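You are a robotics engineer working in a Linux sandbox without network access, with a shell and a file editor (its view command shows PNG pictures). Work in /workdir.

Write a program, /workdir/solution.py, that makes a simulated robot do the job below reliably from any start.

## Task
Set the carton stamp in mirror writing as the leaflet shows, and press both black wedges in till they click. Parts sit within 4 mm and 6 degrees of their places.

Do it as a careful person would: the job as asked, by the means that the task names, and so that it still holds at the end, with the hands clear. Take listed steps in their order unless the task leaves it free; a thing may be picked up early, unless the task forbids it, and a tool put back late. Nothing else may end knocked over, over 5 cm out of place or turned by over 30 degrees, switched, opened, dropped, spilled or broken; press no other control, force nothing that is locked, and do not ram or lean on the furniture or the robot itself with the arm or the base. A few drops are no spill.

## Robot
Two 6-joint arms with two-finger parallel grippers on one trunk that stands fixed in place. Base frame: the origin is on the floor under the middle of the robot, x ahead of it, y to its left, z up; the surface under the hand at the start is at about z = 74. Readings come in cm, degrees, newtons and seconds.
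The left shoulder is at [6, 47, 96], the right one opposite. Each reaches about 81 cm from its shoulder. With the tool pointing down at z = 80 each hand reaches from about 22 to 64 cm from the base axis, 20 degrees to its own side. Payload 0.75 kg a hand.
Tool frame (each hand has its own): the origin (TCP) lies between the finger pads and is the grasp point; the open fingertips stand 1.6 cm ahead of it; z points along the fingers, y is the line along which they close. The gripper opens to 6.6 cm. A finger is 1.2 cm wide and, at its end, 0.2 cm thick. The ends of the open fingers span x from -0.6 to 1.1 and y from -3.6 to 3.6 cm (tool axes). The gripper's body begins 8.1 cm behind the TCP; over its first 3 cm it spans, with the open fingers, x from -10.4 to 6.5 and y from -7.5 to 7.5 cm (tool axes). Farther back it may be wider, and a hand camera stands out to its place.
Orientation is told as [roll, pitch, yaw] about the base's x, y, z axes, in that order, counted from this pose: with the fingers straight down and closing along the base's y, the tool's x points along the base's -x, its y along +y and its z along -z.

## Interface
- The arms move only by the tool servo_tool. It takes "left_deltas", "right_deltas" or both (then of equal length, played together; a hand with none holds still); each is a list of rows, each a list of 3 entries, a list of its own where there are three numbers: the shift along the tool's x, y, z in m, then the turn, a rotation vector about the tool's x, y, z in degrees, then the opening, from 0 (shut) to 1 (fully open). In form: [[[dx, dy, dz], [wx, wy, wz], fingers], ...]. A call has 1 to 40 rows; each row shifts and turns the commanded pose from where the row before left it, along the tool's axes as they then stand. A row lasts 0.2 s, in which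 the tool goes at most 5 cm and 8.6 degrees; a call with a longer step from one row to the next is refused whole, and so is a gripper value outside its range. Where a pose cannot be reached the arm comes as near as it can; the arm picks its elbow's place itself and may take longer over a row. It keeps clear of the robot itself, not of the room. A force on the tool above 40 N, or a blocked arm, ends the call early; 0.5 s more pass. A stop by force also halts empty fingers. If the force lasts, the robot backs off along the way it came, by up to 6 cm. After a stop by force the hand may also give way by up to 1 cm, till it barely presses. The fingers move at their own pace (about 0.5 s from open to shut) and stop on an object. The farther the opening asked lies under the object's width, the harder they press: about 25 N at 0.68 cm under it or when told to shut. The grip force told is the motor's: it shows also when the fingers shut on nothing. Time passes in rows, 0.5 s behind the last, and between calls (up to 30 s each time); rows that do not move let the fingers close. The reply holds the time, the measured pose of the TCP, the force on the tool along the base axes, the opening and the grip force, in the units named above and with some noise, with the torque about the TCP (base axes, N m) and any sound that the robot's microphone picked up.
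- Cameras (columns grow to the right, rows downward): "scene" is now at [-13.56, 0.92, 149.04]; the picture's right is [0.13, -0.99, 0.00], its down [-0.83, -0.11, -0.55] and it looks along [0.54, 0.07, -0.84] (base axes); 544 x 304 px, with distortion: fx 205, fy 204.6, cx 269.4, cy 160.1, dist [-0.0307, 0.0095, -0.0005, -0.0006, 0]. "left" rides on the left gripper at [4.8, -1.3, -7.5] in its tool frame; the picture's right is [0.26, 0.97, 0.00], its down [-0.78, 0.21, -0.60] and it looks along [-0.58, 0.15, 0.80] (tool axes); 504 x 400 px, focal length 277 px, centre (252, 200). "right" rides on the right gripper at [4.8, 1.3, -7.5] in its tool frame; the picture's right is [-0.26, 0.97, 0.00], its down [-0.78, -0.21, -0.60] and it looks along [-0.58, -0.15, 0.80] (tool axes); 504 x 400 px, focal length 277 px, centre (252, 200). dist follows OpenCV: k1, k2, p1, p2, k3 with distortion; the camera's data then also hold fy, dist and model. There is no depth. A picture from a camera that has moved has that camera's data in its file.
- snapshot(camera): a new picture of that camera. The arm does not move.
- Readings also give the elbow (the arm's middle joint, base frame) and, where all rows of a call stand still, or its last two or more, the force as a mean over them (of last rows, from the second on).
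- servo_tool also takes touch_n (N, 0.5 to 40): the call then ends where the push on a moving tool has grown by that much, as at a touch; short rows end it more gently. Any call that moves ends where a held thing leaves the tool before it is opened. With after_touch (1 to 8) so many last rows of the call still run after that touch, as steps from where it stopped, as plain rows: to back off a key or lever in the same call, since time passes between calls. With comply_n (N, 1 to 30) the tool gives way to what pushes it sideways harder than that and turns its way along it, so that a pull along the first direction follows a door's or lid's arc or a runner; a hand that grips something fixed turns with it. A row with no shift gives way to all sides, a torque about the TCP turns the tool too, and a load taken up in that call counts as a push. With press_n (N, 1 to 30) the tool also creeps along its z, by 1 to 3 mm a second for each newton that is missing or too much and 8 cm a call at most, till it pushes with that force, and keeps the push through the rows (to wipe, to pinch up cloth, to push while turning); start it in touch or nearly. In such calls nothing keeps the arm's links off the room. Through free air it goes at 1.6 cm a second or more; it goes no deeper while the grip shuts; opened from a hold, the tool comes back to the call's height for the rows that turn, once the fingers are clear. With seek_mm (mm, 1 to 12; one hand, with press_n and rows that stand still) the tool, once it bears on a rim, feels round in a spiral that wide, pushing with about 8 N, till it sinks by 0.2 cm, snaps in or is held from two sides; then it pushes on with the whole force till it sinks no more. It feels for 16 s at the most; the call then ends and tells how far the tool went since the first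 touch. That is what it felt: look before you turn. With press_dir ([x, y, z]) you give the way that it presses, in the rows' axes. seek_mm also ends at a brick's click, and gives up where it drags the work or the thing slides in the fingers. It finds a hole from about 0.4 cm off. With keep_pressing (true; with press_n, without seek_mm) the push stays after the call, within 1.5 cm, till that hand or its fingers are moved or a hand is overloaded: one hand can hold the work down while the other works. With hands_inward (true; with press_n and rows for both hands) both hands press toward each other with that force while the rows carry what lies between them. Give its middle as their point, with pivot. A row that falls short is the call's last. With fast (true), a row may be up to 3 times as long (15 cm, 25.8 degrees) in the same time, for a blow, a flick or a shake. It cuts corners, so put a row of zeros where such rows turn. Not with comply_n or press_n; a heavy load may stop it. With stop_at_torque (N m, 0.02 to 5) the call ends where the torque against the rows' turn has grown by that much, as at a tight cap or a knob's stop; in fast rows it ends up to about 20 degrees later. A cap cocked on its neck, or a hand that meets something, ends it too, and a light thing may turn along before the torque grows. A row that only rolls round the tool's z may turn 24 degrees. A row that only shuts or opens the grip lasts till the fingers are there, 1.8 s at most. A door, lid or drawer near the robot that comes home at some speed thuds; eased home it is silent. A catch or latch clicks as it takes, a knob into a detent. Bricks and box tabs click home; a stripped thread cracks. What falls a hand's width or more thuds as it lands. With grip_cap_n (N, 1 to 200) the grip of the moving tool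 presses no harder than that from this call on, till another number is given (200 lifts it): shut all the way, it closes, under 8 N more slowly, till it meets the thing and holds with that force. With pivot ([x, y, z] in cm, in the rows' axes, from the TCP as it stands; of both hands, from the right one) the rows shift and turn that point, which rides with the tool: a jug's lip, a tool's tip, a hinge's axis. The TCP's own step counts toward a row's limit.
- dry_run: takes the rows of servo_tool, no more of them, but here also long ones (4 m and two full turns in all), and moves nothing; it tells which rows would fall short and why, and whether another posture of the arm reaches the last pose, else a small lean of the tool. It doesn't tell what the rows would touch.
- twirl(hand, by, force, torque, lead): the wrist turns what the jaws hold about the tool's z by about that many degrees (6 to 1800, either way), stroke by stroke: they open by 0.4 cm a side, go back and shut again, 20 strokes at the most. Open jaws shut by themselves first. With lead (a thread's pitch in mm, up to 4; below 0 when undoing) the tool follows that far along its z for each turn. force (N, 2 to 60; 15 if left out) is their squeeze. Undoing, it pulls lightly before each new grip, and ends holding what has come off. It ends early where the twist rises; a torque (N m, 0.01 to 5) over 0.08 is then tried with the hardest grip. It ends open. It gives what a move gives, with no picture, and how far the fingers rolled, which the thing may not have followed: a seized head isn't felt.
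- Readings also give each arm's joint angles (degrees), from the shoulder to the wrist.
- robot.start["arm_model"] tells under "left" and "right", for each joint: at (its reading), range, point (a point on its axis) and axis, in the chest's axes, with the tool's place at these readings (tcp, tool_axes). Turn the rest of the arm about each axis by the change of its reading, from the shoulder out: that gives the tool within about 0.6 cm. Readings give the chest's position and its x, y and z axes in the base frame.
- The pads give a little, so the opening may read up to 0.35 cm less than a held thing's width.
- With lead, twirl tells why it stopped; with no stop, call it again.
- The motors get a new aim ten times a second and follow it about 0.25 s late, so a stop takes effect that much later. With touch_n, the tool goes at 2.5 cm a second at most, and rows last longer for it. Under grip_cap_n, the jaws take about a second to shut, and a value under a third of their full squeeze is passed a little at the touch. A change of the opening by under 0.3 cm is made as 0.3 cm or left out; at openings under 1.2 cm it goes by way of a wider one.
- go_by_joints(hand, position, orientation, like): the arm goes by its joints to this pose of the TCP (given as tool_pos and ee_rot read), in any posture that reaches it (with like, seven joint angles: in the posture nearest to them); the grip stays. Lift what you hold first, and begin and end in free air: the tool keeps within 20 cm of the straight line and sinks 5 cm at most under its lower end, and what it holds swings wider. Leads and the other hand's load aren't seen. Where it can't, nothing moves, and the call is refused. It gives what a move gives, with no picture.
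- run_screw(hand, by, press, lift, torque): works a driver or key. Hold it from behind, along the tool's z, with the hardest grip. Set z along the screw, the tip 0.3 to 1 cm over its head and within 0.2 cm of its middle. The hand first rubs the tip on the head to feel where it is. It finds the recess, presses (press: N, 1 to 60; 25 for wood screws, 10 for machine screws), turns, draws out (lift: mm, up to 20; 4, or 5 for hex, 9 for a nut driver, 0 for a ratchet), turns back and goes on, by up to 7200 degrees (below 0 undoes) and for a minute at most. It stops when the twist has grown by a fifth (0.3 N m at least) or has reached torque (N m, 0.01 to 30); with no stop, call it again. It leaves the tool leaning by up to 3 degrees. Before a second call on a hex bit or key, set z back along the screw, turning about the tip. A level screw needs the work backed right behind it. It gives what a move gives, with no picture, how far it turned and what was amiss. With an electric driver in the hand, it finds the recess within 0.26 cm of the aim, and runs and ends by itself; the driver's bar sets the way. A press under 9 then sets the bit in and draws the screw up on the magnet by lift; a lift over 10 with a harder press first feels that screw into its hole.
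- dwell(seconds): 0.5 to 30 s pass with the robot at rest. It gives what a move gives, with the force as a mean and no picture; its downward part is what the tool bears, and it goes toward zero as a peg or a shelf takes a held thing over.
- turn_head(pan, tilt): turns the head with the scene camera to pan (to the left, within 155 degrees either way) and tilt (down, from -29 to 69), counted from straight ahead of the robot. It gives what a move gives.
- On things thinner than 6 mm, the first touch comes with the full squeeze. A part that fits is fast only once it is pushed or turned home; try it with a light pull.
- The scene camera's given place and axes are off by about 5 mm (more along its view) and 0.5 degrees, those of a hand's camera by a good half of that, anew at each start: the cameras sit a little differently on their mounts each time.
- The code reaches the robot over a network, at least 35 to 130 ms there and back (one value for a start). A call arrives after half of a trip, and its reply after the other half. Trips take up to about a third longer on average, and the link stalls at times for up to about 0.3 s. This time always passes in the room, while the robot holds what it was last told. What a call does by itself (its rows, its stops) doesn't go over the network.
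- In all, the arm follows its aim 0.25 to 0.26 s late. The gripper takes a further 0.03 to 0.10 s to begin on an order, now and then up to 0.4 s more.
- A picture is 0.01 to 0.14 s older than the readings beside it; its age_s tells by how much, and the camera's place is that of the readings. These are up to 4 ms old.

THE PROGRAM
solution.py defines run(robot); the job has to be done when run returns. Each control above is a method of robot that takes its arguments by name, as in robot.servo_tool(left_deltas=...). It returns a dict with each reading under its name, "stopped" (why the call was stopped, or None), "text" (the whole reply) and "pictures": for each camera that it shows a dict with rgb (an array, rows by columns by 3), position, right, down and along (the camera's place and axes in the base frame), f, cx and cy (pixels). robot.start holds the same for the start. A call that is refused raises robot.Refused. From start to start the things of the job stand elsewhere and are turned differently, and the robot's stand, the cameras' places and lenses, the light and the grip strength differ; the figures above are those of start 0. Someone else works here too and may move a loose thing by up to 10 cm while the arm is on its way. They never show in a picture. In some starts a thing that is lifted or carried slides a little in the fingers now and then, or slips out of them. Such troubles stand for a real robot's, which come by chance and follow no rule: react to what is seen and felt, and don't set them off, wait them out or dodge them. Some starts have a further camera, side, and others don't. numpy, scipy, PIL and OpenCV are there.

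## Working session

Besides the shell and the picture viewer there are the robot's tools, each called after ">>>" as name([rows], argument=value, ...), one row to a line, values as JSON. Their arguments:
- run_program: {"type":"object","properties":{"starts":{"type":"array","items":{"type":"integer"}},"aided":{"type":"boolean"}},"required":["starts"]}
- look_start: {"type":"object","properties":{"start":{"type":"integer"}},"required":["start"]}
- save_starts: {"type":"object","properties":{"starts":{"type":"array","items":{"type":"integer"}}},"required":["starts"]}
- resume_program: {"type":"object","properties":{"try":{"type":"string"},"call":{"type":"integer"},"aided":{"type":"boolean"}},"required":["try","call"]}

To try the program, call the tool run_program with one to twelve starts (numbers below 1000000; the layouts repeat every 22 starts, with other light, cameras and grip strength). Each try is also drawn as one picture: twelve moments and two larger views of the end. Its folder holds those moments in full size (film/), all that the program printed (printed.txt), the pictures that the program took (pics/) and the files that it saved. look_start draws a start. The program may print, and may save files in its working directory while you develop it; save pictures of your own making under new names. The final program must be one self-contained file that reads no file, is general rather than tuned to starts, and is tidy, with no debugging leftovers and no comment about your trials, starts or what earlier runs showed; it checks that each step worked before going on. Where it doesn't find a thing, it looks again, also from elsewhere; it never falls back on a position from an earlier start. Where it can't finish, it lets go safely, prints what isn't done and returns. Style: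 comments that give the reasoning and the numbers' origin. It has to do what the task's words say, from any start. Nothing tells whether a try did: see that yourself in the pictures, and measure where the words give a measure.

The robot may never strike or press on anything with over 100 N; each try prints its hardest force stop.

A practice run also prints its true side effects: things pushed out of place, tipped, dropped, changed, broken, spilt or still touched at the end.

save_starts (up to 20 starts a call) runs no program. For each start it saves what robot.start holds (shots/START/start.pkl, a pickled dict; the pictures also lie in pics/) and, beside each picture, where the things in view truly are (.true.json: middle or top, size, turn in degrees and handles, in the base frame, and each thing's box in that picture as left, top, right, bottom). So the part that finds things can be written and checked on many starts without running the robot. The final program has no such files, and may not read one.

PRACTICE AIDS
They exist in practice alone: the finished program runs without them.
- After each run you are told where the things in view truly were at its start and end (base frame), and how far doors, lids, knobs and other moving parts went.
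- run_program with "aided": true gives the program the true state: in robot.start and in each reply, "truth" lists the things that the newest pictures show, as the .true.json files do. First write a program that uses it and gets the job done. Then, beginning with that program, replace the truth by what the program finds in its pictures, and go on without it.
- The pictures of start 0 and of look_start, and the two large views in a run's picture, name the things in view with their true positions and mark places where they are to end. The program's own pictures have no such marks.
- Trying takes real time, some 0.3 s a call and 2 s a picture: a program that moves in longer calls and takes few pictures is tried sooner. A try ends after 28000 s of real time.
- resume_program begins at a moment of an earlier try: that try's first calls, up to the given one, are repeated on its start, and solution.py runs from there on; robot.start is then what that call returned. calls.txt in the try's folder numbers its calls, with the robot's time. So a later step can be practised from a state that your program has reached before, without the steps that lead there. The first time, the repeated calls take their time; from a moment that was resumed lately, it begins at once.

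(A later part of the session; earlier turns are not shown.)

```bash
cd /workdir; cat src/c_view.py
```

```text
# ---------------------------------------------------------------------------------------------
# Pictures of the hand cameras. A thing is first matched by the colours that it would show, and
# its pose is then fitted to its edges, which are found to a fraction of a pixel.
# ---------------------------------------------------------------------------------------------
FINGERTIP = np.array([0.35, 0, 1.6])  # the middle of the fingers' ends, in the tool frame

# How well a pixel's colour (column) agrees with the expected one (row). Shadow makes the chase
# dark and gloss makes a wedge grey, so those two agree in part. Red counts double, because it
# alone tells blocks of like size apart.
AGREEMENT = np.array([[1, 0, 0, 0, 0, 0], [0, 1, 0, 0.2, 0.2, 0], [0, 0, 2, 0, 0, 0],
                      [0, 0, 0, 1, 0.6, 0], [0, 0, 0, 0.6, 1, 0]])


def in_area(points):
    return np.all((points[..., :2] > WORK_AREA[0]) & (points[..., :2] < WORK_AREA[1]), -1)


def finger_corners(gap, side, depth, front, back, inner, outer):
    """A finger's cross-section at some depth behind its end."""
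    return [(x, side * (gap / 2 + y), FINGERTIP[Z] - depth)
            for x in (front, back) for y in (inner, outer)]


def finger_hulls(gap):
    """Convex pieces that enclose the fingers, which widen from their ends like pyramids."""
    sections = [(0, 0.82, -0.13, 0, 0.32), (5, 1.87, -1.88, 0.3, 2.6), (7.6, 3.6, -3.2, 0.3, 4.5)]
    return [np.array(finger_corners(gap, side, *sections[k])
                     + finger_corners(gap, side, *sections[k + 1]))
            for side in (-1, 1) for k in (0, 1)]


def finger_edges(gap):
    """The three edges of each finger that the hand's own camera sees against the room."""
    lines = []
    for side in (-1, 1):
        front, back = np.array([0.82, gap / 2, 1.6]), np.array([-0.13, gap / 2, 1.6])
        flank = front + [0, 0.32, 0]
        for start, end, outward in [(flank, flank + [0.53, 1.0, -2.5], (1, 1, 1)),
                                    (front, back, (0, -1, 1)),
                                    (back, back + [-1.22, 0.35, -3.5], (-1, -1, 0))]:
            points, tangents = along_edge(start, end, 0.2)
            lines.append([rows * [1, side, 1] for rows in
                          (points, tangents, np.tile(outward, (len(points), 1)))])
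    return stack(lines)


def chroma(rgb):
    """Log ratios red/green and green/blue, which do not change with light and shadow."""
    smooth = cv2.GaussianBlur(rgb.astype(np.float32), (0, 0), 0.8) + 4
    return (np.log(smooth[..., 0] / smooth[..., 1]), np.log(smooth[..., 1] / smooth[..., 2]),
            smooth.mean(2))


def table_colour(rgb):
    """Chroma and brightness of the teal table: the white balance for a camera."""
    channels = chroma(rgb)
    teal = channels[0] < np.percentile(channels[0], 15) + 0.12
    return [float(np.median(channel[teal])) for channel in channels]


def camera_pose(picture):
    axes = np.c_[picture["right"], picture["down"], picture["along"]]
    pose = shift(*picture["position"])
    pose[:3, :3] = Rotation.from_matrix(axes).as_matrix()
    return pose


def sample(image, pixels):
    pixels = pixels.astype(np.float32)
    return cv2.remap(image, pixels[..., 0], pixels[..., 1], cv2.INTER_LINEAR,
                     borderMode=cv2.BORDER_REPLICATE)


class View:
    """One picture, with the pose of its camera and a colour class for each pixel."""

    def __init__(self, picture, camera, table):
        self.rgb, self.camera = picture["rgb"].astype(np.float32), camera
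        self.focal = picture["f"]
        self.centre = np.array([picture["cx"], picture["cy"]]) - 0.5
        warm, yellow, bright = chroma(picture["rgb"])
        warm, yellow = warm - table[0], yellow - table[1]
        teal = warm < 0.2
        level = np.median(bright[teal]) if teal.mean() > 0.05 else table[2]
        # Shade is lit by the teal table, and looks the cooler the deeper it is.
        light = np.log(bright / level)
        evened = warm - 0.12 * light + 0.5 * np.clip(-1 - light, 0, None)
        # Against the table, (warm, yellow) is about (0.4, 0.1) for grey and black, (0.57, 0.33)
        # for wood, (1.4, 0.3) for red and (0.6, 1) for brass; the limits lie halfway between.
        wood = (yellow > np.where(bright > level, 0.13, 0.24)) & (bright > level / 3)
        self.colours = np.select([evened < 0.21, yellow > 0.62, warm > 0.95, wood],
                                 [TABLE, GREY, RED, WOOD], BLACK).astype(np.uint8)
        self.blackness = warm + yellow - 0.16 * light
        # Each kind of edge is looked for in a feature that falls across it, from inside out.
        self.features = {"warm": evened, "yellow": 0.5 * yellow, "dark": -0.4 * light,
                         "black": evened * np.isin(self.colours, (TABLE, BLACK))}

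    def tell_chase(self, chase):
        """Parts the chase's grey from black, which is darker and, in any light, less blue."""
        over = np.zeros(self.colours.shape, np.uint8)
        self.fill(over, carry(chase.pose, chase.shape.corners), 1, 4)
        over = (over > 0) & (self.colours == BLACK)
        if over.any():
            # By this measure a wedge lies 0.26 above the chase, and a shadow on it 0.07.
            black = cv2.GaussianBlur(self.blackness, (0, 0), 1)
            grey = over & (black < np.percentile(black[over], 35) + 0.15)
            self.colours[grey], self.features["black"][grey] = GREY, 0

    @property
    def eye(self):
        return self.camera[:3, 3]

    def pixels(self, points):
        local = (points - self.eye) @ self.camera[:3, :3]
        return local[..., :2] / np.maximum(local[..., 2:], 0.3) * self.focal + self.centre

    def rays(self, pixels):
        local = np.c_[(pixels - self.centre) / self.focal, np.ones(len(pixels))]
        return local @ self.camera[:3, :3].T

    def on_level(self, pixels, height):
        rays = self.rays(pixels)
        return self.eye + rays * (height - self.eye[Z]) / np.minimum(rays[:, Z:], -1e-3)

    def fill(self, image, points, value, margin):
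        hull = cv2.convexHull(self.pixels(points).round().astype(np.int32))
        cv2.fillConvexPoly(image, hull, value)
        cv2.polylines(image, [hull], True, value, 2 * margin + 1)

    def colour_at(self, pixels):
        column, row = np.moveaxis(pixels.round().astype(int), -1, 0)
        rows, columns = self.colours.shape
        inside = (row >= 0) & (row < rows) & (column >= 0) & (column < columns)
        return np.where(inside, self.colours[row * inside, column * inside], HIDDEN)

    def scene(self, things, pixels):
        """Depth and colour that these things, on the bare table, would give at the pixels."""
        rays = self.rays(pixels)
        depth, colour = np.full(len(rays), np.inf), np.full(len(rays), TABLE)
        for thing in things:
            corners = self.pixels(carry(thing.pose, thing.shape.corners))
            if np.any(corners.min(0) > pixels.max(0)) or np.any(corners.max(0) < pixels.min(0)):
                continue
            near, shown = (rows[0] for rows in thing.shape.cast(thing.pose[None], self.eye, rays))
            if thing.kind == "chase":
                near = self.into_channels(thing, rays, near)
            colour, depth = np.where(near < depth, shown, colour), np.minimum(near, depth)
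        return depth, colour

    def into_channels(self, chase, rays, depth):
        """Rays that meet the chase's box over a channel run on to its floor."""
        met = carry(inverse(chase.pose), self.eye + np.minimum(depth, 1e3)[:, None] * rays)
        through = ((np.abs(np.abs(met[:, X]) - ROW_X[0]) < ROW_WIDTH / 2)
                   & (np.abs(met[:, Y]) < ROW_END))
        return np.where(through, depth + (CHASE_TOP - CHASE_FLOOR) / np.abs(rays[:, Z]), depth)

    def edges(self, points, tangents, outward, feature, reach):
        """Looks across each expected edge, up to reach pixels, for a fall of the feature.

        Returns which were found, where, and the edges' outward normals in the picture.
        """
        expected = self.pixels(points)
        normals = (self.pixels(points + 0.01 * tangents) - expected)[:, ::-1] * [1, -1]
        normals /= np.linalg.norm(normals, axis=1, keepdims=True) + 1e-9
        normals *= np.sign(np.sum((self.pixels(points + 0.01 * outward) - expected) * normals, 1,
                                  keepdims=True))

        def across(image, offsets):
            return sample(image, expected[:, None] + normals[:, None] * offsets[..., None])

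        offsets = np.arange(-reach - 1.5, reach + 1.6, 0.5)
        profile = across(self.features[feature], offsets[None])
        fall, offsets = profile[:, :-6] - profile[:, 6:], offsets[3:-3]
        best = np.argmax(fall * (1 - 0.4 * (offsets / reach)**2), 1)
        offset, found = offsets[best], fall[np.arange(len(best)), best] > 0.1
        for _ in range(2):
            # The edge lies where the colours on its two sides are mixed half and half.
            colours = across(self.rgb, offset[:, None] + np.arange(-2.5, 2.6, 0.5))
            inner, outer = colours[:, :2].mean(1)[:, None], colours[:, -2:].mean(1)[:, None]
            share = (np.sum((colours - outer) * (inner - outer), 2)
                     / (np.sum((inner - outer)**2, 2) + 1e-6))
            offset = offset + 3.5 * (np.clip(share[:, 2:-2], -0.1, 1.1).mean(1) - 0.5)
        seen = expected + normals * offset[:, None]
        for side in (-3, 3):
            found &= self.colour_at(seen + side * normals) != HIDDEN
        return found, seen, normals

    def slopes(self, points, normals):
        """How far each point moves along its normal in the picture for 1 cm along x, y and z."""
        local = (points - self.eye) @ self.camera[:3, :3]
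        inward = np.sum(normals * local[:, :2], 1) / local[:, Z]
        return (np.c_[normals, -inward] * self.focal / local[:, Z:]) @ self.camera[:3, :3].T


def displaced(pose, six, axes):
    """The pose shifted along and turned about the given axes, which run through its middle."""
    six = np.atleast_2d(six)
    moved = np.broadcast_to(pose, (len(six), 4, 4)).copy()
    spin = Rotation.from_rotvec(six[:, 3:] @ axes.T, degrees=True).as_matrix()
    moved[:, :3, :3] = spin @ moved[:, :3, :3]
    moved[:, :3, 3] += six[:, :3] @ axes.T
    return moved


class Patch:
    """Some hundred pixels round a place, against which poses of one thing are scored."""

    def __init__(self, view, points, others, count=700):
        corners = view.pixels(points)
        low, high = corners.min(0).clip(-150, 650), corners.max(0).clip(-150, 650)
        stride = max(1.0, np.sqrt(np.prod(high - low) / count))
        self.random = np.random.default_rng(0)
        pixels = np.stack(grid(*(np.arange(a, b + stride, stride) for a, b in zip(low, high))), 1)
        self.pixels = (pixels + self.random.uniform(-0.5, 0.5, pixels.shape) * stride).round()
        self.eye, self.rays = view.eye, view.rays(self.pixels)
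        self.seen = view.colour_at(self.pixels)
        self.depth, expected = view.scene(others, self.pixels)
        # Beyond the table there may be any colour, so none that is seen there proves a thing.
        known = np.isfinite(self.depth) | in_area(view.on_level(self.pixels, TABLE_TOP))
        self.explained = np.where(known | (self.seen == TABLE), AGREEMENT[expected, self.seen], 1)

    def render(self, shape, poses):
        depth, colour = shape.cast(poses, self.eye, self.rays)
        return np.isfinite(depth), (depth < self.depth) & (self.seen != HIDDEN), colour

    def gain(self, shape, poses):
        """How many more pixels are explained with the thing at each pose than without it."""
        _, shown, colour = self.render(shape, poses)
        return np.sum(shown * (AGREEMENT[colour, self.seen] - self.explained), 1)

    def judge(self, shape, pose):
        """The share of the thing that is in sight, and how well it matches there (0 to 1)."""
        covered, shown, colour = (rows[0] for rows in self.render(shape, pose[None]))
        agrees = AGREEMENT[colour, self.seen] >= np.clip(self.explained, 0.5, 1)
        match = np.sum(shown & agrees) / max(1, shown.sum())
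        red, seen_red = shown & (colour == RED), shown & (self.seen == RED)
        if np.sum(red | seen_red) > 0.08 * shown.sum():
            match = min(match, 0.25 + np.sum(red & seen_red) / np.sum(red | seen_red))
        return shown.sum() / max(1, covered.sum()), match

    def search(self, shape, poses, slack, axes=np.eye(3), rounds=4):
        """Climbs from the best of the poses by random steps that start at slack and shrink."""
        gains = self.gain(shape, poses)
        for scale in np.geomspace(1, 0.15, rounds):
            best = np.argsort(-gains, kind="stable")[:3]
            steps = self.random.normal(size=(16 * len(best), 6)) * slack * scale
            tries = displaced(np.repeat(poses[best], 16, 0), steps, axes)
            poses = np.concatenate([poses[best], tries])
            gains = np.r_[gains[best], self.gain(shape, tries)]
        return poses[np.argmax(gains)], gains.max()


def measure(view, thing, others, reach):
    """A thing's edges in the view: model points, normals and the pixels where they were seen."""
    eye = carry(inverse(thing.pose), view.eye[None])[0]
    lines = [(*thing.shape.outline(eye), "black" if thing.kind == "wedge" else "warm")]
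    if thing.kind == "chase":
        lines.append((*CHASE_MARKS, "yellow"))
    found = []
    for local, tangents, outward, feature in lines:
        points, axes = carry(thing.pose, local), thing.pose[:3, :3]
        good, seen, normals = view.edges(points, tangents @ axes.T, outward @ axes.T, feature,
                                         reach)
        distance = (points - view.eye) @ view.camera[:3, Z]
        blockers = others + [thing] * (feature == "yellow")
        for side in (-2, 2):
            depth, _ = view.scene(blockers, view.pixels(points) + side * normals)
            good &= (distance > 2) & (depth > distance - 0.4)
        found.append((local[good], normals[good], seen[good]))
    return stack(found)


def twist_slopes(slopes, points, centre, axes):
    """Pixel movement for shifts along (cm) and turns about (degrees) axes through centre."""
    return np.c_[slopes @ axes, np.radians(np.cross(points - centre, slopes)) @ axes]


def misfit(view, thing, others):
    """Fits a resting thing to its edges; returns how far they still miss, on average in px^2."""
    anchor, change = thing.pose, np.zeros(6)
    prior = np.diag(1 / np.array([1, 1, 0.3, 1, 1, 10])**2)
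    for reach in (6, 3, 3):
        local, normals, seen = measure(view, thing, others, reach)
        for _ in range(2):
            points = carry(thing.pose, local)
            miss = np.sum((seen - view.pixels(points)) * normals, 1)
            rows = twist_slopes(view.slopes(points, normals), points, thing.place, np.eye(3))
            weight = 1 / (1 + (2 * miss / reach)**2)
            change += np.linalg.solve(prior + rows.T @ (weight[:, None] * rows),
                                      rows.T @ (weight * miss) - prior @ change)
            thing.pose = displaced(anchor, change, np.eye(3))[0]
    thing.pose = displaced(anchor, change * (ON_TABLE > 0), np.eye(3))[0]
    lost = max(0, 0.85 * len(thing.shape.outline(carry(inverse(anchor), view.eye[None])[0])[0])
               - len(miss))
    return (np.minimum(miss**2, 4).sum() + 4 * lost + change @ prior @ change) / (len(miss) + lost)


def true_mount(picture, mount, gap, table):
    """The camera's pose on the hand, shifted till the fingers lie where the picture has them."""
    view, lines = View(picture, mount.copy(), table), finger_edges(gap)
    for reach in (20, 12, 6, 3, 3):
        good, seen, normals = view.edges(*lines, "dark", reach)
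        points, seen, normals = lines[0][good], seen[good], normals[good]
        for _ in range(4):
            miss = np.sum((view.pixels(points) - seen) * normals, 1)
            slopes, weight = view.slopes(points, normals), 1 / (1 + (6 * miss / reach)**2)
            stiffness = 10.0  # a mount is off by some 0.3 cm
            view.camera[:3, 3] += np.linalg.solve(
                slopes.T @ (weight[:, None] * slopes) + stiffness * np.eye(3),
                slopes.T @ (weight * miss) - stiffness * (view.eye - mount[:3, 3]))
    return view.camera, np.sum(np.abs(miss) < 1) / len(good)
```

```bash
cd /workdir; cat src/d_world.py
```

```text
# ---------------------------------------------------------------------------------------------
# What the robot knows. The hands truly lie up to 1 cm and 6 degrees from where they are read,
# so each picture also corrects a model of its arm: a Kalman filter whose state holds the errors
# of both arms and the pose of the chase, which serves as their common landmark.
# ---------------------------------------------------------------------------------------------
# An arm's errors and their likely sizes: an offset for each joint, sag of shoulder, elbow and
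# wrist under their load, and a rest (shift and turn of the tool) that holds only nearby.
ERROR_SIZE = np.array([0.7, 0.7, 1, 2, 2, 3] + [0.7, 0.7, 1] + [0.12] * 3 + [0.35] * 3)
ERRORS = {"left": slice(0, 15), "right": slice(15, 30)}
CHASE_STATE = slice(30, 33)  # x, y, heading

# How far a thing may lie from where it is expected, as shifts and turns.
ON_TABLE = np.array([1, 1, 0, 0, 0, 8])
ANYHOW = np.array([0.6, 0.6, 0.4, 12, 12, 12])
CHASE_SLACK = np.array([1.2, 1.2, 0, 0, 0, 3])
IN_CHASE = np.array([0.1, 0.6, 0, 0, 0, 1])
IN_HAND = np.array([0.4, 0.08, 0.4, 1.5, 7, 1.5])  # the jaws fix y and two of the turns


def joint_errors(errors, joints):
    """By how much the true joint angles exceed their readings."""
    upper = np.sin(np.radians(joints[..., 1] + ELBOW_KINK))
    fore = np.sin(np.radians(joints[..., 1] + joints[..., 2]))
    hand = forward("left", joints * [0, 1, 1, 1, 1, 0])[..., X, Z]
    load = np.stack([0 * upper, 0.5 * upper + 0.35 * fore + 0.15 * hand, 0.7 * fore + 0.3 * hand,
                     0 * upper, hand, 0 * upper], -1)
    return errors[:6] + load * [0, errors[6], errors[7], 0, errors[8], 0]


def reading_distance(view, block):
    """From how far a block's sign would show as small as it does in this slanting view."""
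    away = view.eye - block.place
    distance, height = np.linalg.norm(away), away @ block.pose[:3, Z]
    return distance**2 / height if height > 0.45 * distance else np.inf


class World:
    def __init__(self):
        self.state = np.zeros(33)
        self.covariance = np.diag(np.r_[ERROR_SIZE, ERROR_SIZE, 1, 1, 1]**2)
        self.last_joints = {}
        self.chase = None
        self.loose = []  # parts that still have to be set
        self.rows = [[], []]  # parts that stand in the channels, from right to left
        self.held = None
        self.lost = []  # places from which a part has gone
        self.strays = set()  # the kinds of the parts that have ever gone

    def things(self):
        things = [self.chase, self.held] + self.rows[0] + self.rows[1] + self.loose
        return [thing for thing in things if thing is not None]

    def tool(self, hand, joints, state=None):
        """Where the tool truly is when the joints read these angles."""
        errors = (self.state if state is None else state)[ERRORS[hand]]
        return forward(hand, joints + joint_errors(errors, joints)) @ nudge(errors[9:])

    def joints(self, hand, tool):
        """The joint readings at which the tool truly has this pose."""
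        errors = self.state[ERRORS[hand]]
        true = backward(hand, tool @ inverse(nudge(errors[9:])))
        return true - joint_errors(errors, true - errors[:6])

    def arm_moved(self, hand, joints):
        """The local part of an arm's error fades as the arm leaves the place of its last look."""
        travel = np.abs(joints - self.last_joints.get(hand, joints)).sum()
        self.last_joints[hand] = joints
        rest, keep = np.arange(33)[ERRORS[hand]][9:], 0.95 * np.exp(-travel / 60)
        fade = np.ones(33)
        fade[rest] = keep
        self.state *= fade
        self.covariance *= np.outer(fade, fade)
        self.covariance[rest, rest] += (1 - keep**2) * ERROR_SIZE[9:]**2

    def chase_may_have_moved(self, distance):
        self.covariance[CHASE_STATE, CHASE_STATE] += np.diag([1, 1, 9]) * distance**2

    def place_chase(self, x, y, angle):
        self.state[CHASE_STATE] = x, y, angle
        self.chase.pose = shift(x, y, TABLE_TOP + CHASE_TOP) @ turn(Z, angle)

    def fit(self, view, hand, joints, mount, free, reaches):
        """Fits the arm's errors, the chase and the free things to the edges in the view.

        free lists (thing, slack, axes, held); a held thing rides with the camera.
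        """
        start, size = self.state.copy(), len(self.state)
        anchors = [inverse(view.camera) @ thing.pose if held else thing.pose
                   for thing, _, _, held in free]
        prior = np.zeros((size + 6 * len(free) + 1,) * 2)
        prior[:size, :size] = np.linalg.inv(self.covariance)
        # The last unknown is how far blur makes all edges seem to lie outward, in pixels.
        slacks = np.concatenate([slack for _, slack, _, _ in free] + [[0.3]])
        prior[size:, size:] = np.diag(1 / np.maximum(slacks, 0.01)**2)
        camera = self.tool(hand, joints) @ mount
        camera_slopes = np.array([between(camera, self.tool(hand, joints, start + step) @ mount)
                                  for step in 0.01 * np.eye(size)]).T / 0.01
        # The fit begins with the likeliest errors that put the camera where the view has it.
        change, gain = np.zeros(len(prior)), self.covariance @ camera_slopes.T
        change[:size] = gain @ np.linalg.solve(camera_slopes @ gain, between(camera, view.camera))
        fitted = [thing for thing, _, _, _ in free] + [self.chase] * (self.chase is not None)
        present = self.things()
        for reach in reaches:
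            edges = [measure(view, thing, [other for other in present if other is not thing], reach)
                     for thing in fitted]
            for _ in range(3):
                information, pull = prior.copy(), -prior @ change
                for k, (thing, (local, normals, seen)) in enumerate(zip(fitted, edges)):
                    points = carry(thing.pose, local)
                    miss = np.sum((seen - view.pixels(points)) * normals, 1) - change[-1]
                    slopes, rows = view.slopes(points, normals), np.zeros((len(miss), len(prior)))
                    rows[:, -1] = 1
                    axes, held = free[k][2:] if k < len(free) else (np.eye(3), False)
                    own = twist_slopes(slopes, points, thing.place, axes)
                    if k < len(free):
                        rows[:, size + 6 * k:size + 6 * k + 6] = own
                    if not held:
                        rows[:, :size] = -twist_slopes(slopes, points, view.eye,
                                                       view.camera[:3, :3]) @ camera_slopes
                    if thing is self.chase:
                        rows[:, CHASE_STATE] = own[:, [0, 1, 5]]
                    # Edges count as good to 1 px, as neighbours err alike; strays count less.
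                    weight = 1 / (1 + (4 * miss / reach)**2)
                    information += rows.T @ (weight[:, None] * rows)
                    pull += rows.T @ (weight * miss)
                change += np.linalg.solve(information, pull)
                self.state = start + change[:size]
                view.camera = self.tool(hand, joints) @ mount
                if self.chase is not None:
                    self.place_chase(*self.state[CHASE_STATE])
                for k, ((thing, _, axes, held), anchor) in enumerate(zip(free, anchors)):
                    thing.pose = displaced(view.camera @ anchor if held else anchor,
                                           change[size + 6 * k:size + 6 * k + 6], axes)[0]
        self.covariance = np.linalg.inv(information)[:size, :size]

    def patch(self, view, thing, margin, count=700):
        corners = thing.shape.corners + margin * np.sign(thing.shape.corners)
        others = [other for other in self.things() if other is not thing]
        return Patch(view, carry(thing.pose, corners), others, count)

    def find_chase(self, view):
        """Looks for the chase anywhere near the middle of the table, about square to the robot."""
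        shape = SHAPES["chase"]
        x, y, angle = grid(np.arange(40, 67, 2.0), np.arange(-18, 19, 2.0), [-20, -10, 0, 10, 20])
        area = box((33, -30, TABLE_TOP), (72, 30, TABLE_TOP))
        patch = Patch(view, area, [], 2500)
        patch.seen[~in_area(view.on_level(patch.pixels, TABLE_TOP))] = HIDDEN
        pose, _ = patch.search(shape, shift(x, y, TABLE_TOP + CHASE_TOP) @ turn(Z, angle),
                               ON_TABLE / 2)
        shown, match = patch.judge(shape, pose)
        if shown > 0.7 and match > 0.7:
            self.chase = self.chase or Thing("chase", pose)
            self.place_chase(*pose[:2, 3], heading(pose))
            self.chase_may_have_moved(3)

    def orient(self, view):
        """Moves the view's camera if the chase plainly shows elsewhere than expected."""
        chase = self.chase
        patch = self.patch(view, chase, 2.5, 1500)
        pose, gain = patch.search(chase.shape, chase.pose[None], CHASE_SLACK, rounds=5)
        area = patch.render(chase.shape, pose[None])[1].sum()
        if area > 200 and gain - patch.gain(chase.shape, chase.pose[None])[0] > 0.06 * area:
            view.camera = chase.pose @ inverse(pose) @ view.camera

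    def over_chase(self, point, margin):
        if self.chase is None:
            return False
        local = carry(inverse(self.chase.pose), point[None])[0]
        return bool(np.all(np.abs(local[:2]) < self.chase.shape.size[:2] / 2 + margin))

    def in_chase(self, part):
        return inverse(self.chase.pose) @ part.pose

    def left_face(self, part):
        """Where along its channel a part ends, in the chase's y."""
        return self.in_chase(part)[Y, 3] + part.shape.size[X] / 2

    def stands_in(self, part, row):
        """Whether a part stands in this channel as it should, within 0.35 cm and 6 degrees."""
        local = self.in_chase(part)
        facing = abs(local[X, Y]) if part.kind in EITHER_WAY_ROUND else local[X, Y]
        off = local[[X, Z], 3] - [ROW_X[row], CHASE_FLOOR + part.shape.size[Z] / 2]
        return min(facing, local[Z, Z]) > 0.994 and np.all(np.abs(off) < 0.35)

    def below_rim(self, part):
        """Whether both ends of a part are well down in a channel, so that it will fall level."""
        heights = carry(self.in_chase(part), part.shape.corners)[:, Z]
        return all(heights[part.shape.corners[:, Y] * end > 0].min() < CHASE_TOP - 0.4
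                   for end in (-1, 1))

    def settle(self, part, row, y):
        """Stands a part square in a channel, which leaves it free only along y."""
        half = 180 * (self.in_chase(part)[X, Y] < 0)
        part.pose = (self.chase.pose @ shift(ROW_X[row], y, CHASE_FLOOR + part.shape.size[Z] / 2)
                     @ turn(Z, half - 90))

    def slack(self, part):
        if part in self.rows[0] + self.rows[1]:
            return IN_CHASE
        level = np.abs(part.pose[Z, :3]).max() > 0.9995
        low = carry(part.pose, part.shape.corners)[:, Z].min() < TABLE_TOP + RELIEF + 0.1
        return ON_TABLE if level and low else ANYHOW

    def track_held(self, view, axes):
        """Finds the held part in the jaws. Returns its slack, which is small unless it has slid."""
        part = self.held
        if (view.eye - part.place)[Z] < 0.5 * np.linalg.norm(view.eye - part.place):
            return None  # seen against the room, it cannot be measured
        # With its ends hidden by the fingers, a plain wedge does not show how far away it is.
        slack = IN_HAND * ([1, 1, 0.1, 1, 0.6, 1] if part.kind == "wedge" else 1)
        for spread in (1, 2.5):
            patch = self.patch(view, part, 0.8 * spread, 2000)
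            pose, gain = patch.search(part.shape, part.pose[None], slack * spread / 1.5, axes, 6)
            shown, match = patch.judge(part.shape, pose)
            if shown > 0.2 and match > 0.75:
                area = patch.render(part.shape, pose[None])[1].sum()
                if gain - patch.gain(part.shape, part.pose[None])[0] < 0.05 * area:
                    return slack / 5
                part.pose = pose
                return slack
        return None

    def forget(self, part):
        for parts in (self.loose, *self.rows):
            if part in parts:
                parts.remove(part)
        if part is self.held:
            self.held = None
        self.lost.append(part.place)
        self.strays.add(part.kind)

    def track(self, view):
        """Finds the known parts again, and forgets loose ones that are plainly not there."""
        found = []
        for part in self.rows[0] + self.rows[1] + self.loose:
            distance = np.linalg.norm(part.place - view.eye)
            corners = view.pixels(carry(part.pose, part.shape.corners))
            if distance > FAR or np.mean(view.colour_at(corners) != HIDDEN) < 0.25:
                continue
            patch = self.patch(view, part, 1.0)
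            pose, _ = patch.search(part.shape, part.pose[None], self.slack(part) / 2)
            shown, match = patch.judge(part.shape, pose)
            if shown > 0.45 and match > 0.7:
                part.pose = pose
                found.append(part)
                if part in self.loose and shown > 0.88:
                    self.read_again(view, patch, part, distance)
            elif part in self.loose:
                shown, match = patch.judge(part.shape, part.pose)
                if shown > 0.6 and match < 0.65:
                    self.forget(part)
        return found

    def read_again(self, view, patch, part, distance):
        """A nearer look may correct which block this is, or which way a wedge lies."""
        if part.kind == "wedge":
            self.weigh_wedge(view, part)
        elif part.pose[Z, Z] > 0.9:
            # A better view has the last word, and so has any near one that is not much worse.
            if reading_distance(view, part) < np.clip(NEAR, *part.read_from * np.array([0.8, 1.3])):
                self.read_sign(view, patch, part)
        elif distance < NEAR:
            pixels = patch.pixels[patch.render(part.shape, part.pose[None])[1][0]]
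            again = self.recognise(view, pixels, list(BLOCKS), part)
            if again is not None:
                part.kind, part.pose, part.read_from = again.kind, again.pose, again.read_from

    def read_sign(self, view, patch, part):
        """Tries every kind of block in an upright block's place, in each quarter turn."""
        poses = part.pose @ turn(Z, [0, 90, 180, 270])
        rivals = sorted(BLOCKS, key=lambda kind: -patch.gain(SHAPES[kind], poses).max())[:5]
        trials = {kind: patch.search(SHAPES[kind], poses, self.slack(part) / 4) for kind in rivals}
        part.kind = max(trials, key=lambda kind: trials[kind][1])
        part.pose = trials[part.kind][0]
        part.read_from = reading_distance(view, part)

    def weigh_wedge(self, view, part):
        """Only its chamfers tell a wedge's foot, so each way it may lie is fitted to the edges."""
        if self.slack(part) is not ON_TABLE:
            return
        others = [other for other in self.things() if other is not part]
        patch, trials = self.patch(view, part, 1.0), []
        angles = np.arange(0, 180, 7.5)
        for way in resting_ways("wedge")[[0, 1, 3, 5]]:
            poses = shift(*part.place[:2], TABLE_TOP) @ turn(Z, angles) @ way
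            gains = patch.gain(part.shape, poses)
            best = np.argmax(gains)
            second = np.argmax(np.where(np.abs(np.sin(np.radians(angles - angles[best]))) > 0.5,
                                        gains, -np.inf))
            halves = (0,) if abs(way[Z, Z]) > 0.5 else (0, 180)
            for k, half in itertools.product((best, second), halves):
                trial = Thing("wedge", displaced(poses[k], [0, 0, 0, 0, 0, half], np.eye(3))[0])
                trials.append((misfit(view, trial, others), trial.pose))

        def alike(one, other):
            return one[:3, Z] @ other[:3, Z] > 0.9 and abs(one[:3, Y] @ other[:3, Y]) > 0.9

        least, pose = min(trials, key=lambda trial: trial[0])
        lead = (min(miss for miss, other in trials if not alike(pose, other)) - least) / (least + 0.1)
        if alike(pose, part.pose):
            part.pose, part.lead = pose, part.lead + lead
        else:
            if lead > part.lead:
                part.pose = pose
            part.lead = abs(part.lead - lead)

    def strange_blobs(self, view, colours):
        """Pixel lists of the patches of these colours that no known thing accounts for."""
        mask = np.isin(view.colours, colours).astype(np.uint8)
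        for thing in self.things():
            if thing is not self.chase:
                view.fill(mask, carry(thing.pose, thing.shape.corners), 0, 2)
        mask = cv2.morphologyEx(mask, cv2.MORPH_OPEN, np.ones((5, 5), np.uint8))
        count, index = cv2.connectedComponents(mask)
        for label in range(1, count):
            pixels = np.argwhere(index == label)[:, ::-1].astype(float)
            place = view.on_level(pixels.mean(0)[None], TABLE_TOP + 1.1)[0]
            area = len(pixels) * ((place - view.eye) @ view.camera[:3, Z] / view.focal)**2
            cut_off = np.mean(view.colour_at(pixels[::5] + bar(-3, 3, -3, 3)[:, None]) == HIDDEN)
            if (in_area(place) and np.linalg.norm(place - view.eye) < FAR and 2.5 < area < 50
                    and cut_off < 0.02):
                yield pixels

    def recognise(self, view, pixels, kinds, instead=None):
        """The part that explains a blob, if one of these kinds does."""
        middle = pixels.mean(0)[None]
        place = view.on_level(middle, TABLE_TOP + 1.1)[0]
        on_chase = self.over_chase(view.on_level(middle, TABLE_TOP + 3)[0], 1.5)
        patch = Patch(view, place + box((-2.9, -2.9, -1.2), (2.9, 2.9, 2.5 + 2 * on_chase)),
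                      [thing for thing in self.things() if thing is not instead], 1100)
        # Parts rest as they were laid out. Only one that has gone missing may lie on another face,
        # or askew on other parts or on the chase's floor, its rim or its blocks.
        fallen = [kind for kind in kinds if (kind in self.strays and self.count(kind) < 0)
                  or (instead is not None and kind == instead.kind)]
        attempts = [(kinds, [1] if kinds == ["wedge"] else [0], [0], ON_TABLE / 4),
                    (fallen, range(6), [0], ON_TABLE / 4),
                    (fallen, range(6), [1.3, 2.4, 3.8] if on_chase else [0.5, 2.4], ANYHOW / 1.5)]
        best = None
        for candidates, faces, heights, slack in attempts:
            starts = []
            for kind, face, height in itertools.product(candidates, faces, heights):
                way = resting_ways(kind)[face]
                x, y, _ = view.on_level(middle, TABLE_TOP + height + way[Z, 3] - 0.1)[0]
                poses = shift(x, y, TABLE_TOP + height) @ turn(Z, np.arange(0, 360, 10)) @ way
                gains = patch.gain(SHAPES[kind], poses)
                starts += [(gains[k], kind, poses[k]) for k in np.argsort(-gains)[:2]]
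            for _, kind, pose in sorted(starts, key=lambda start: -start[0])[:5 + len(faces)]:
                pose, gain = patch.search(SHAPES[kind], pose[None], slack, rounds=5)
                if best is None or gain > best[0]:
                    best = gain, Thing(kind, pose)
            part = best[1]
            if part.kind != "wedge" and part.pose[Z, Z] > 0.9:
                self.read_sign(view, patch, part)
            shown, match = patch.judge(part.shape, part.pose)
            depth, _ = part.shape.cast(part.pose[None], view.eye, view.rays(pixels[::3]))
            if shown > 0.7 and match > 0.78 and np.isfinite(depth).mean() > 0.85:
                part.read_from = reading_distance(view, part)
                return part
        return None

    def count(self, kind):
        """How many more parts of this kind are known than the leaflet asks for."""
        return (sum(thing.kind == kind for thing in self.things())
                - (ORDER[0] + ORDER[1]).count(kind))

    def all_known(self):
        return len(self.things()) > len(ORDER[0] + ORDER[1])

    def discover(self, view):
        """Adds the parts that the view shows for the first time, as long as any is missing."""
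        found = []
        for colours, kinds in (((WOOD, RED), list(BLOCKS)), ((BLACK,), ["wedge"])):
            if all(self.count(kind) >= 0 for kind in kinds):
                continue
            for pixels in self.strange_blobs(view, colours):
                part = self.recognise(view, pixels, kinds)
                if part is not None:
                    self.loose.append(part)
                    found.append(part)
                    if part.kind == "wedge":
                        self.weigh_wedge(view, part)
        return found

    def take_in(self, view, hand, joints, mount):
        """Updates everything from one picture. Returns the parts that were seen in it."""
        if self.chase is None:
            self.find_chase(view)
        if self.chase is not None:
            # The chase alone first sets the camera right; its edges count in the fit below.
            covariance, camera = self.covariance, view.camera
            self.orient(view)
            self.fit(view, hand, joints, mount, [], (12, 6))
            self.covariance = covariance
            if self.held is not None:
                self.held.pose = view.camera @ inverse(camera) @ self.held.pose
            view.tell_chase(self.chase)
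        # The tool's axes, turned about y till z runs along the camera's sight to the fingertips.
        axes = (view.camera @ inverse(mount) @ turn(Y, -26))[:3, :3]
        slack = None if self.held is None else self.track_held(view, axes)
        free = [] if slack is None else [(self.held, slack, axes, True)]
        parts = self.track(view) + self.discover(view)
        free += [(part, 2 * self.slack(part), np.eye(3), False) for part in parts]
        self.fit(view, hand, joints, mount, free, (6, 3, 2))
        for row, parts in enumerate(self.rows):
            for part in parts:
                self.settle(part, row, self.in_chase(part)[Y, 3])
        return [part for part, _, _, _ in free]
```

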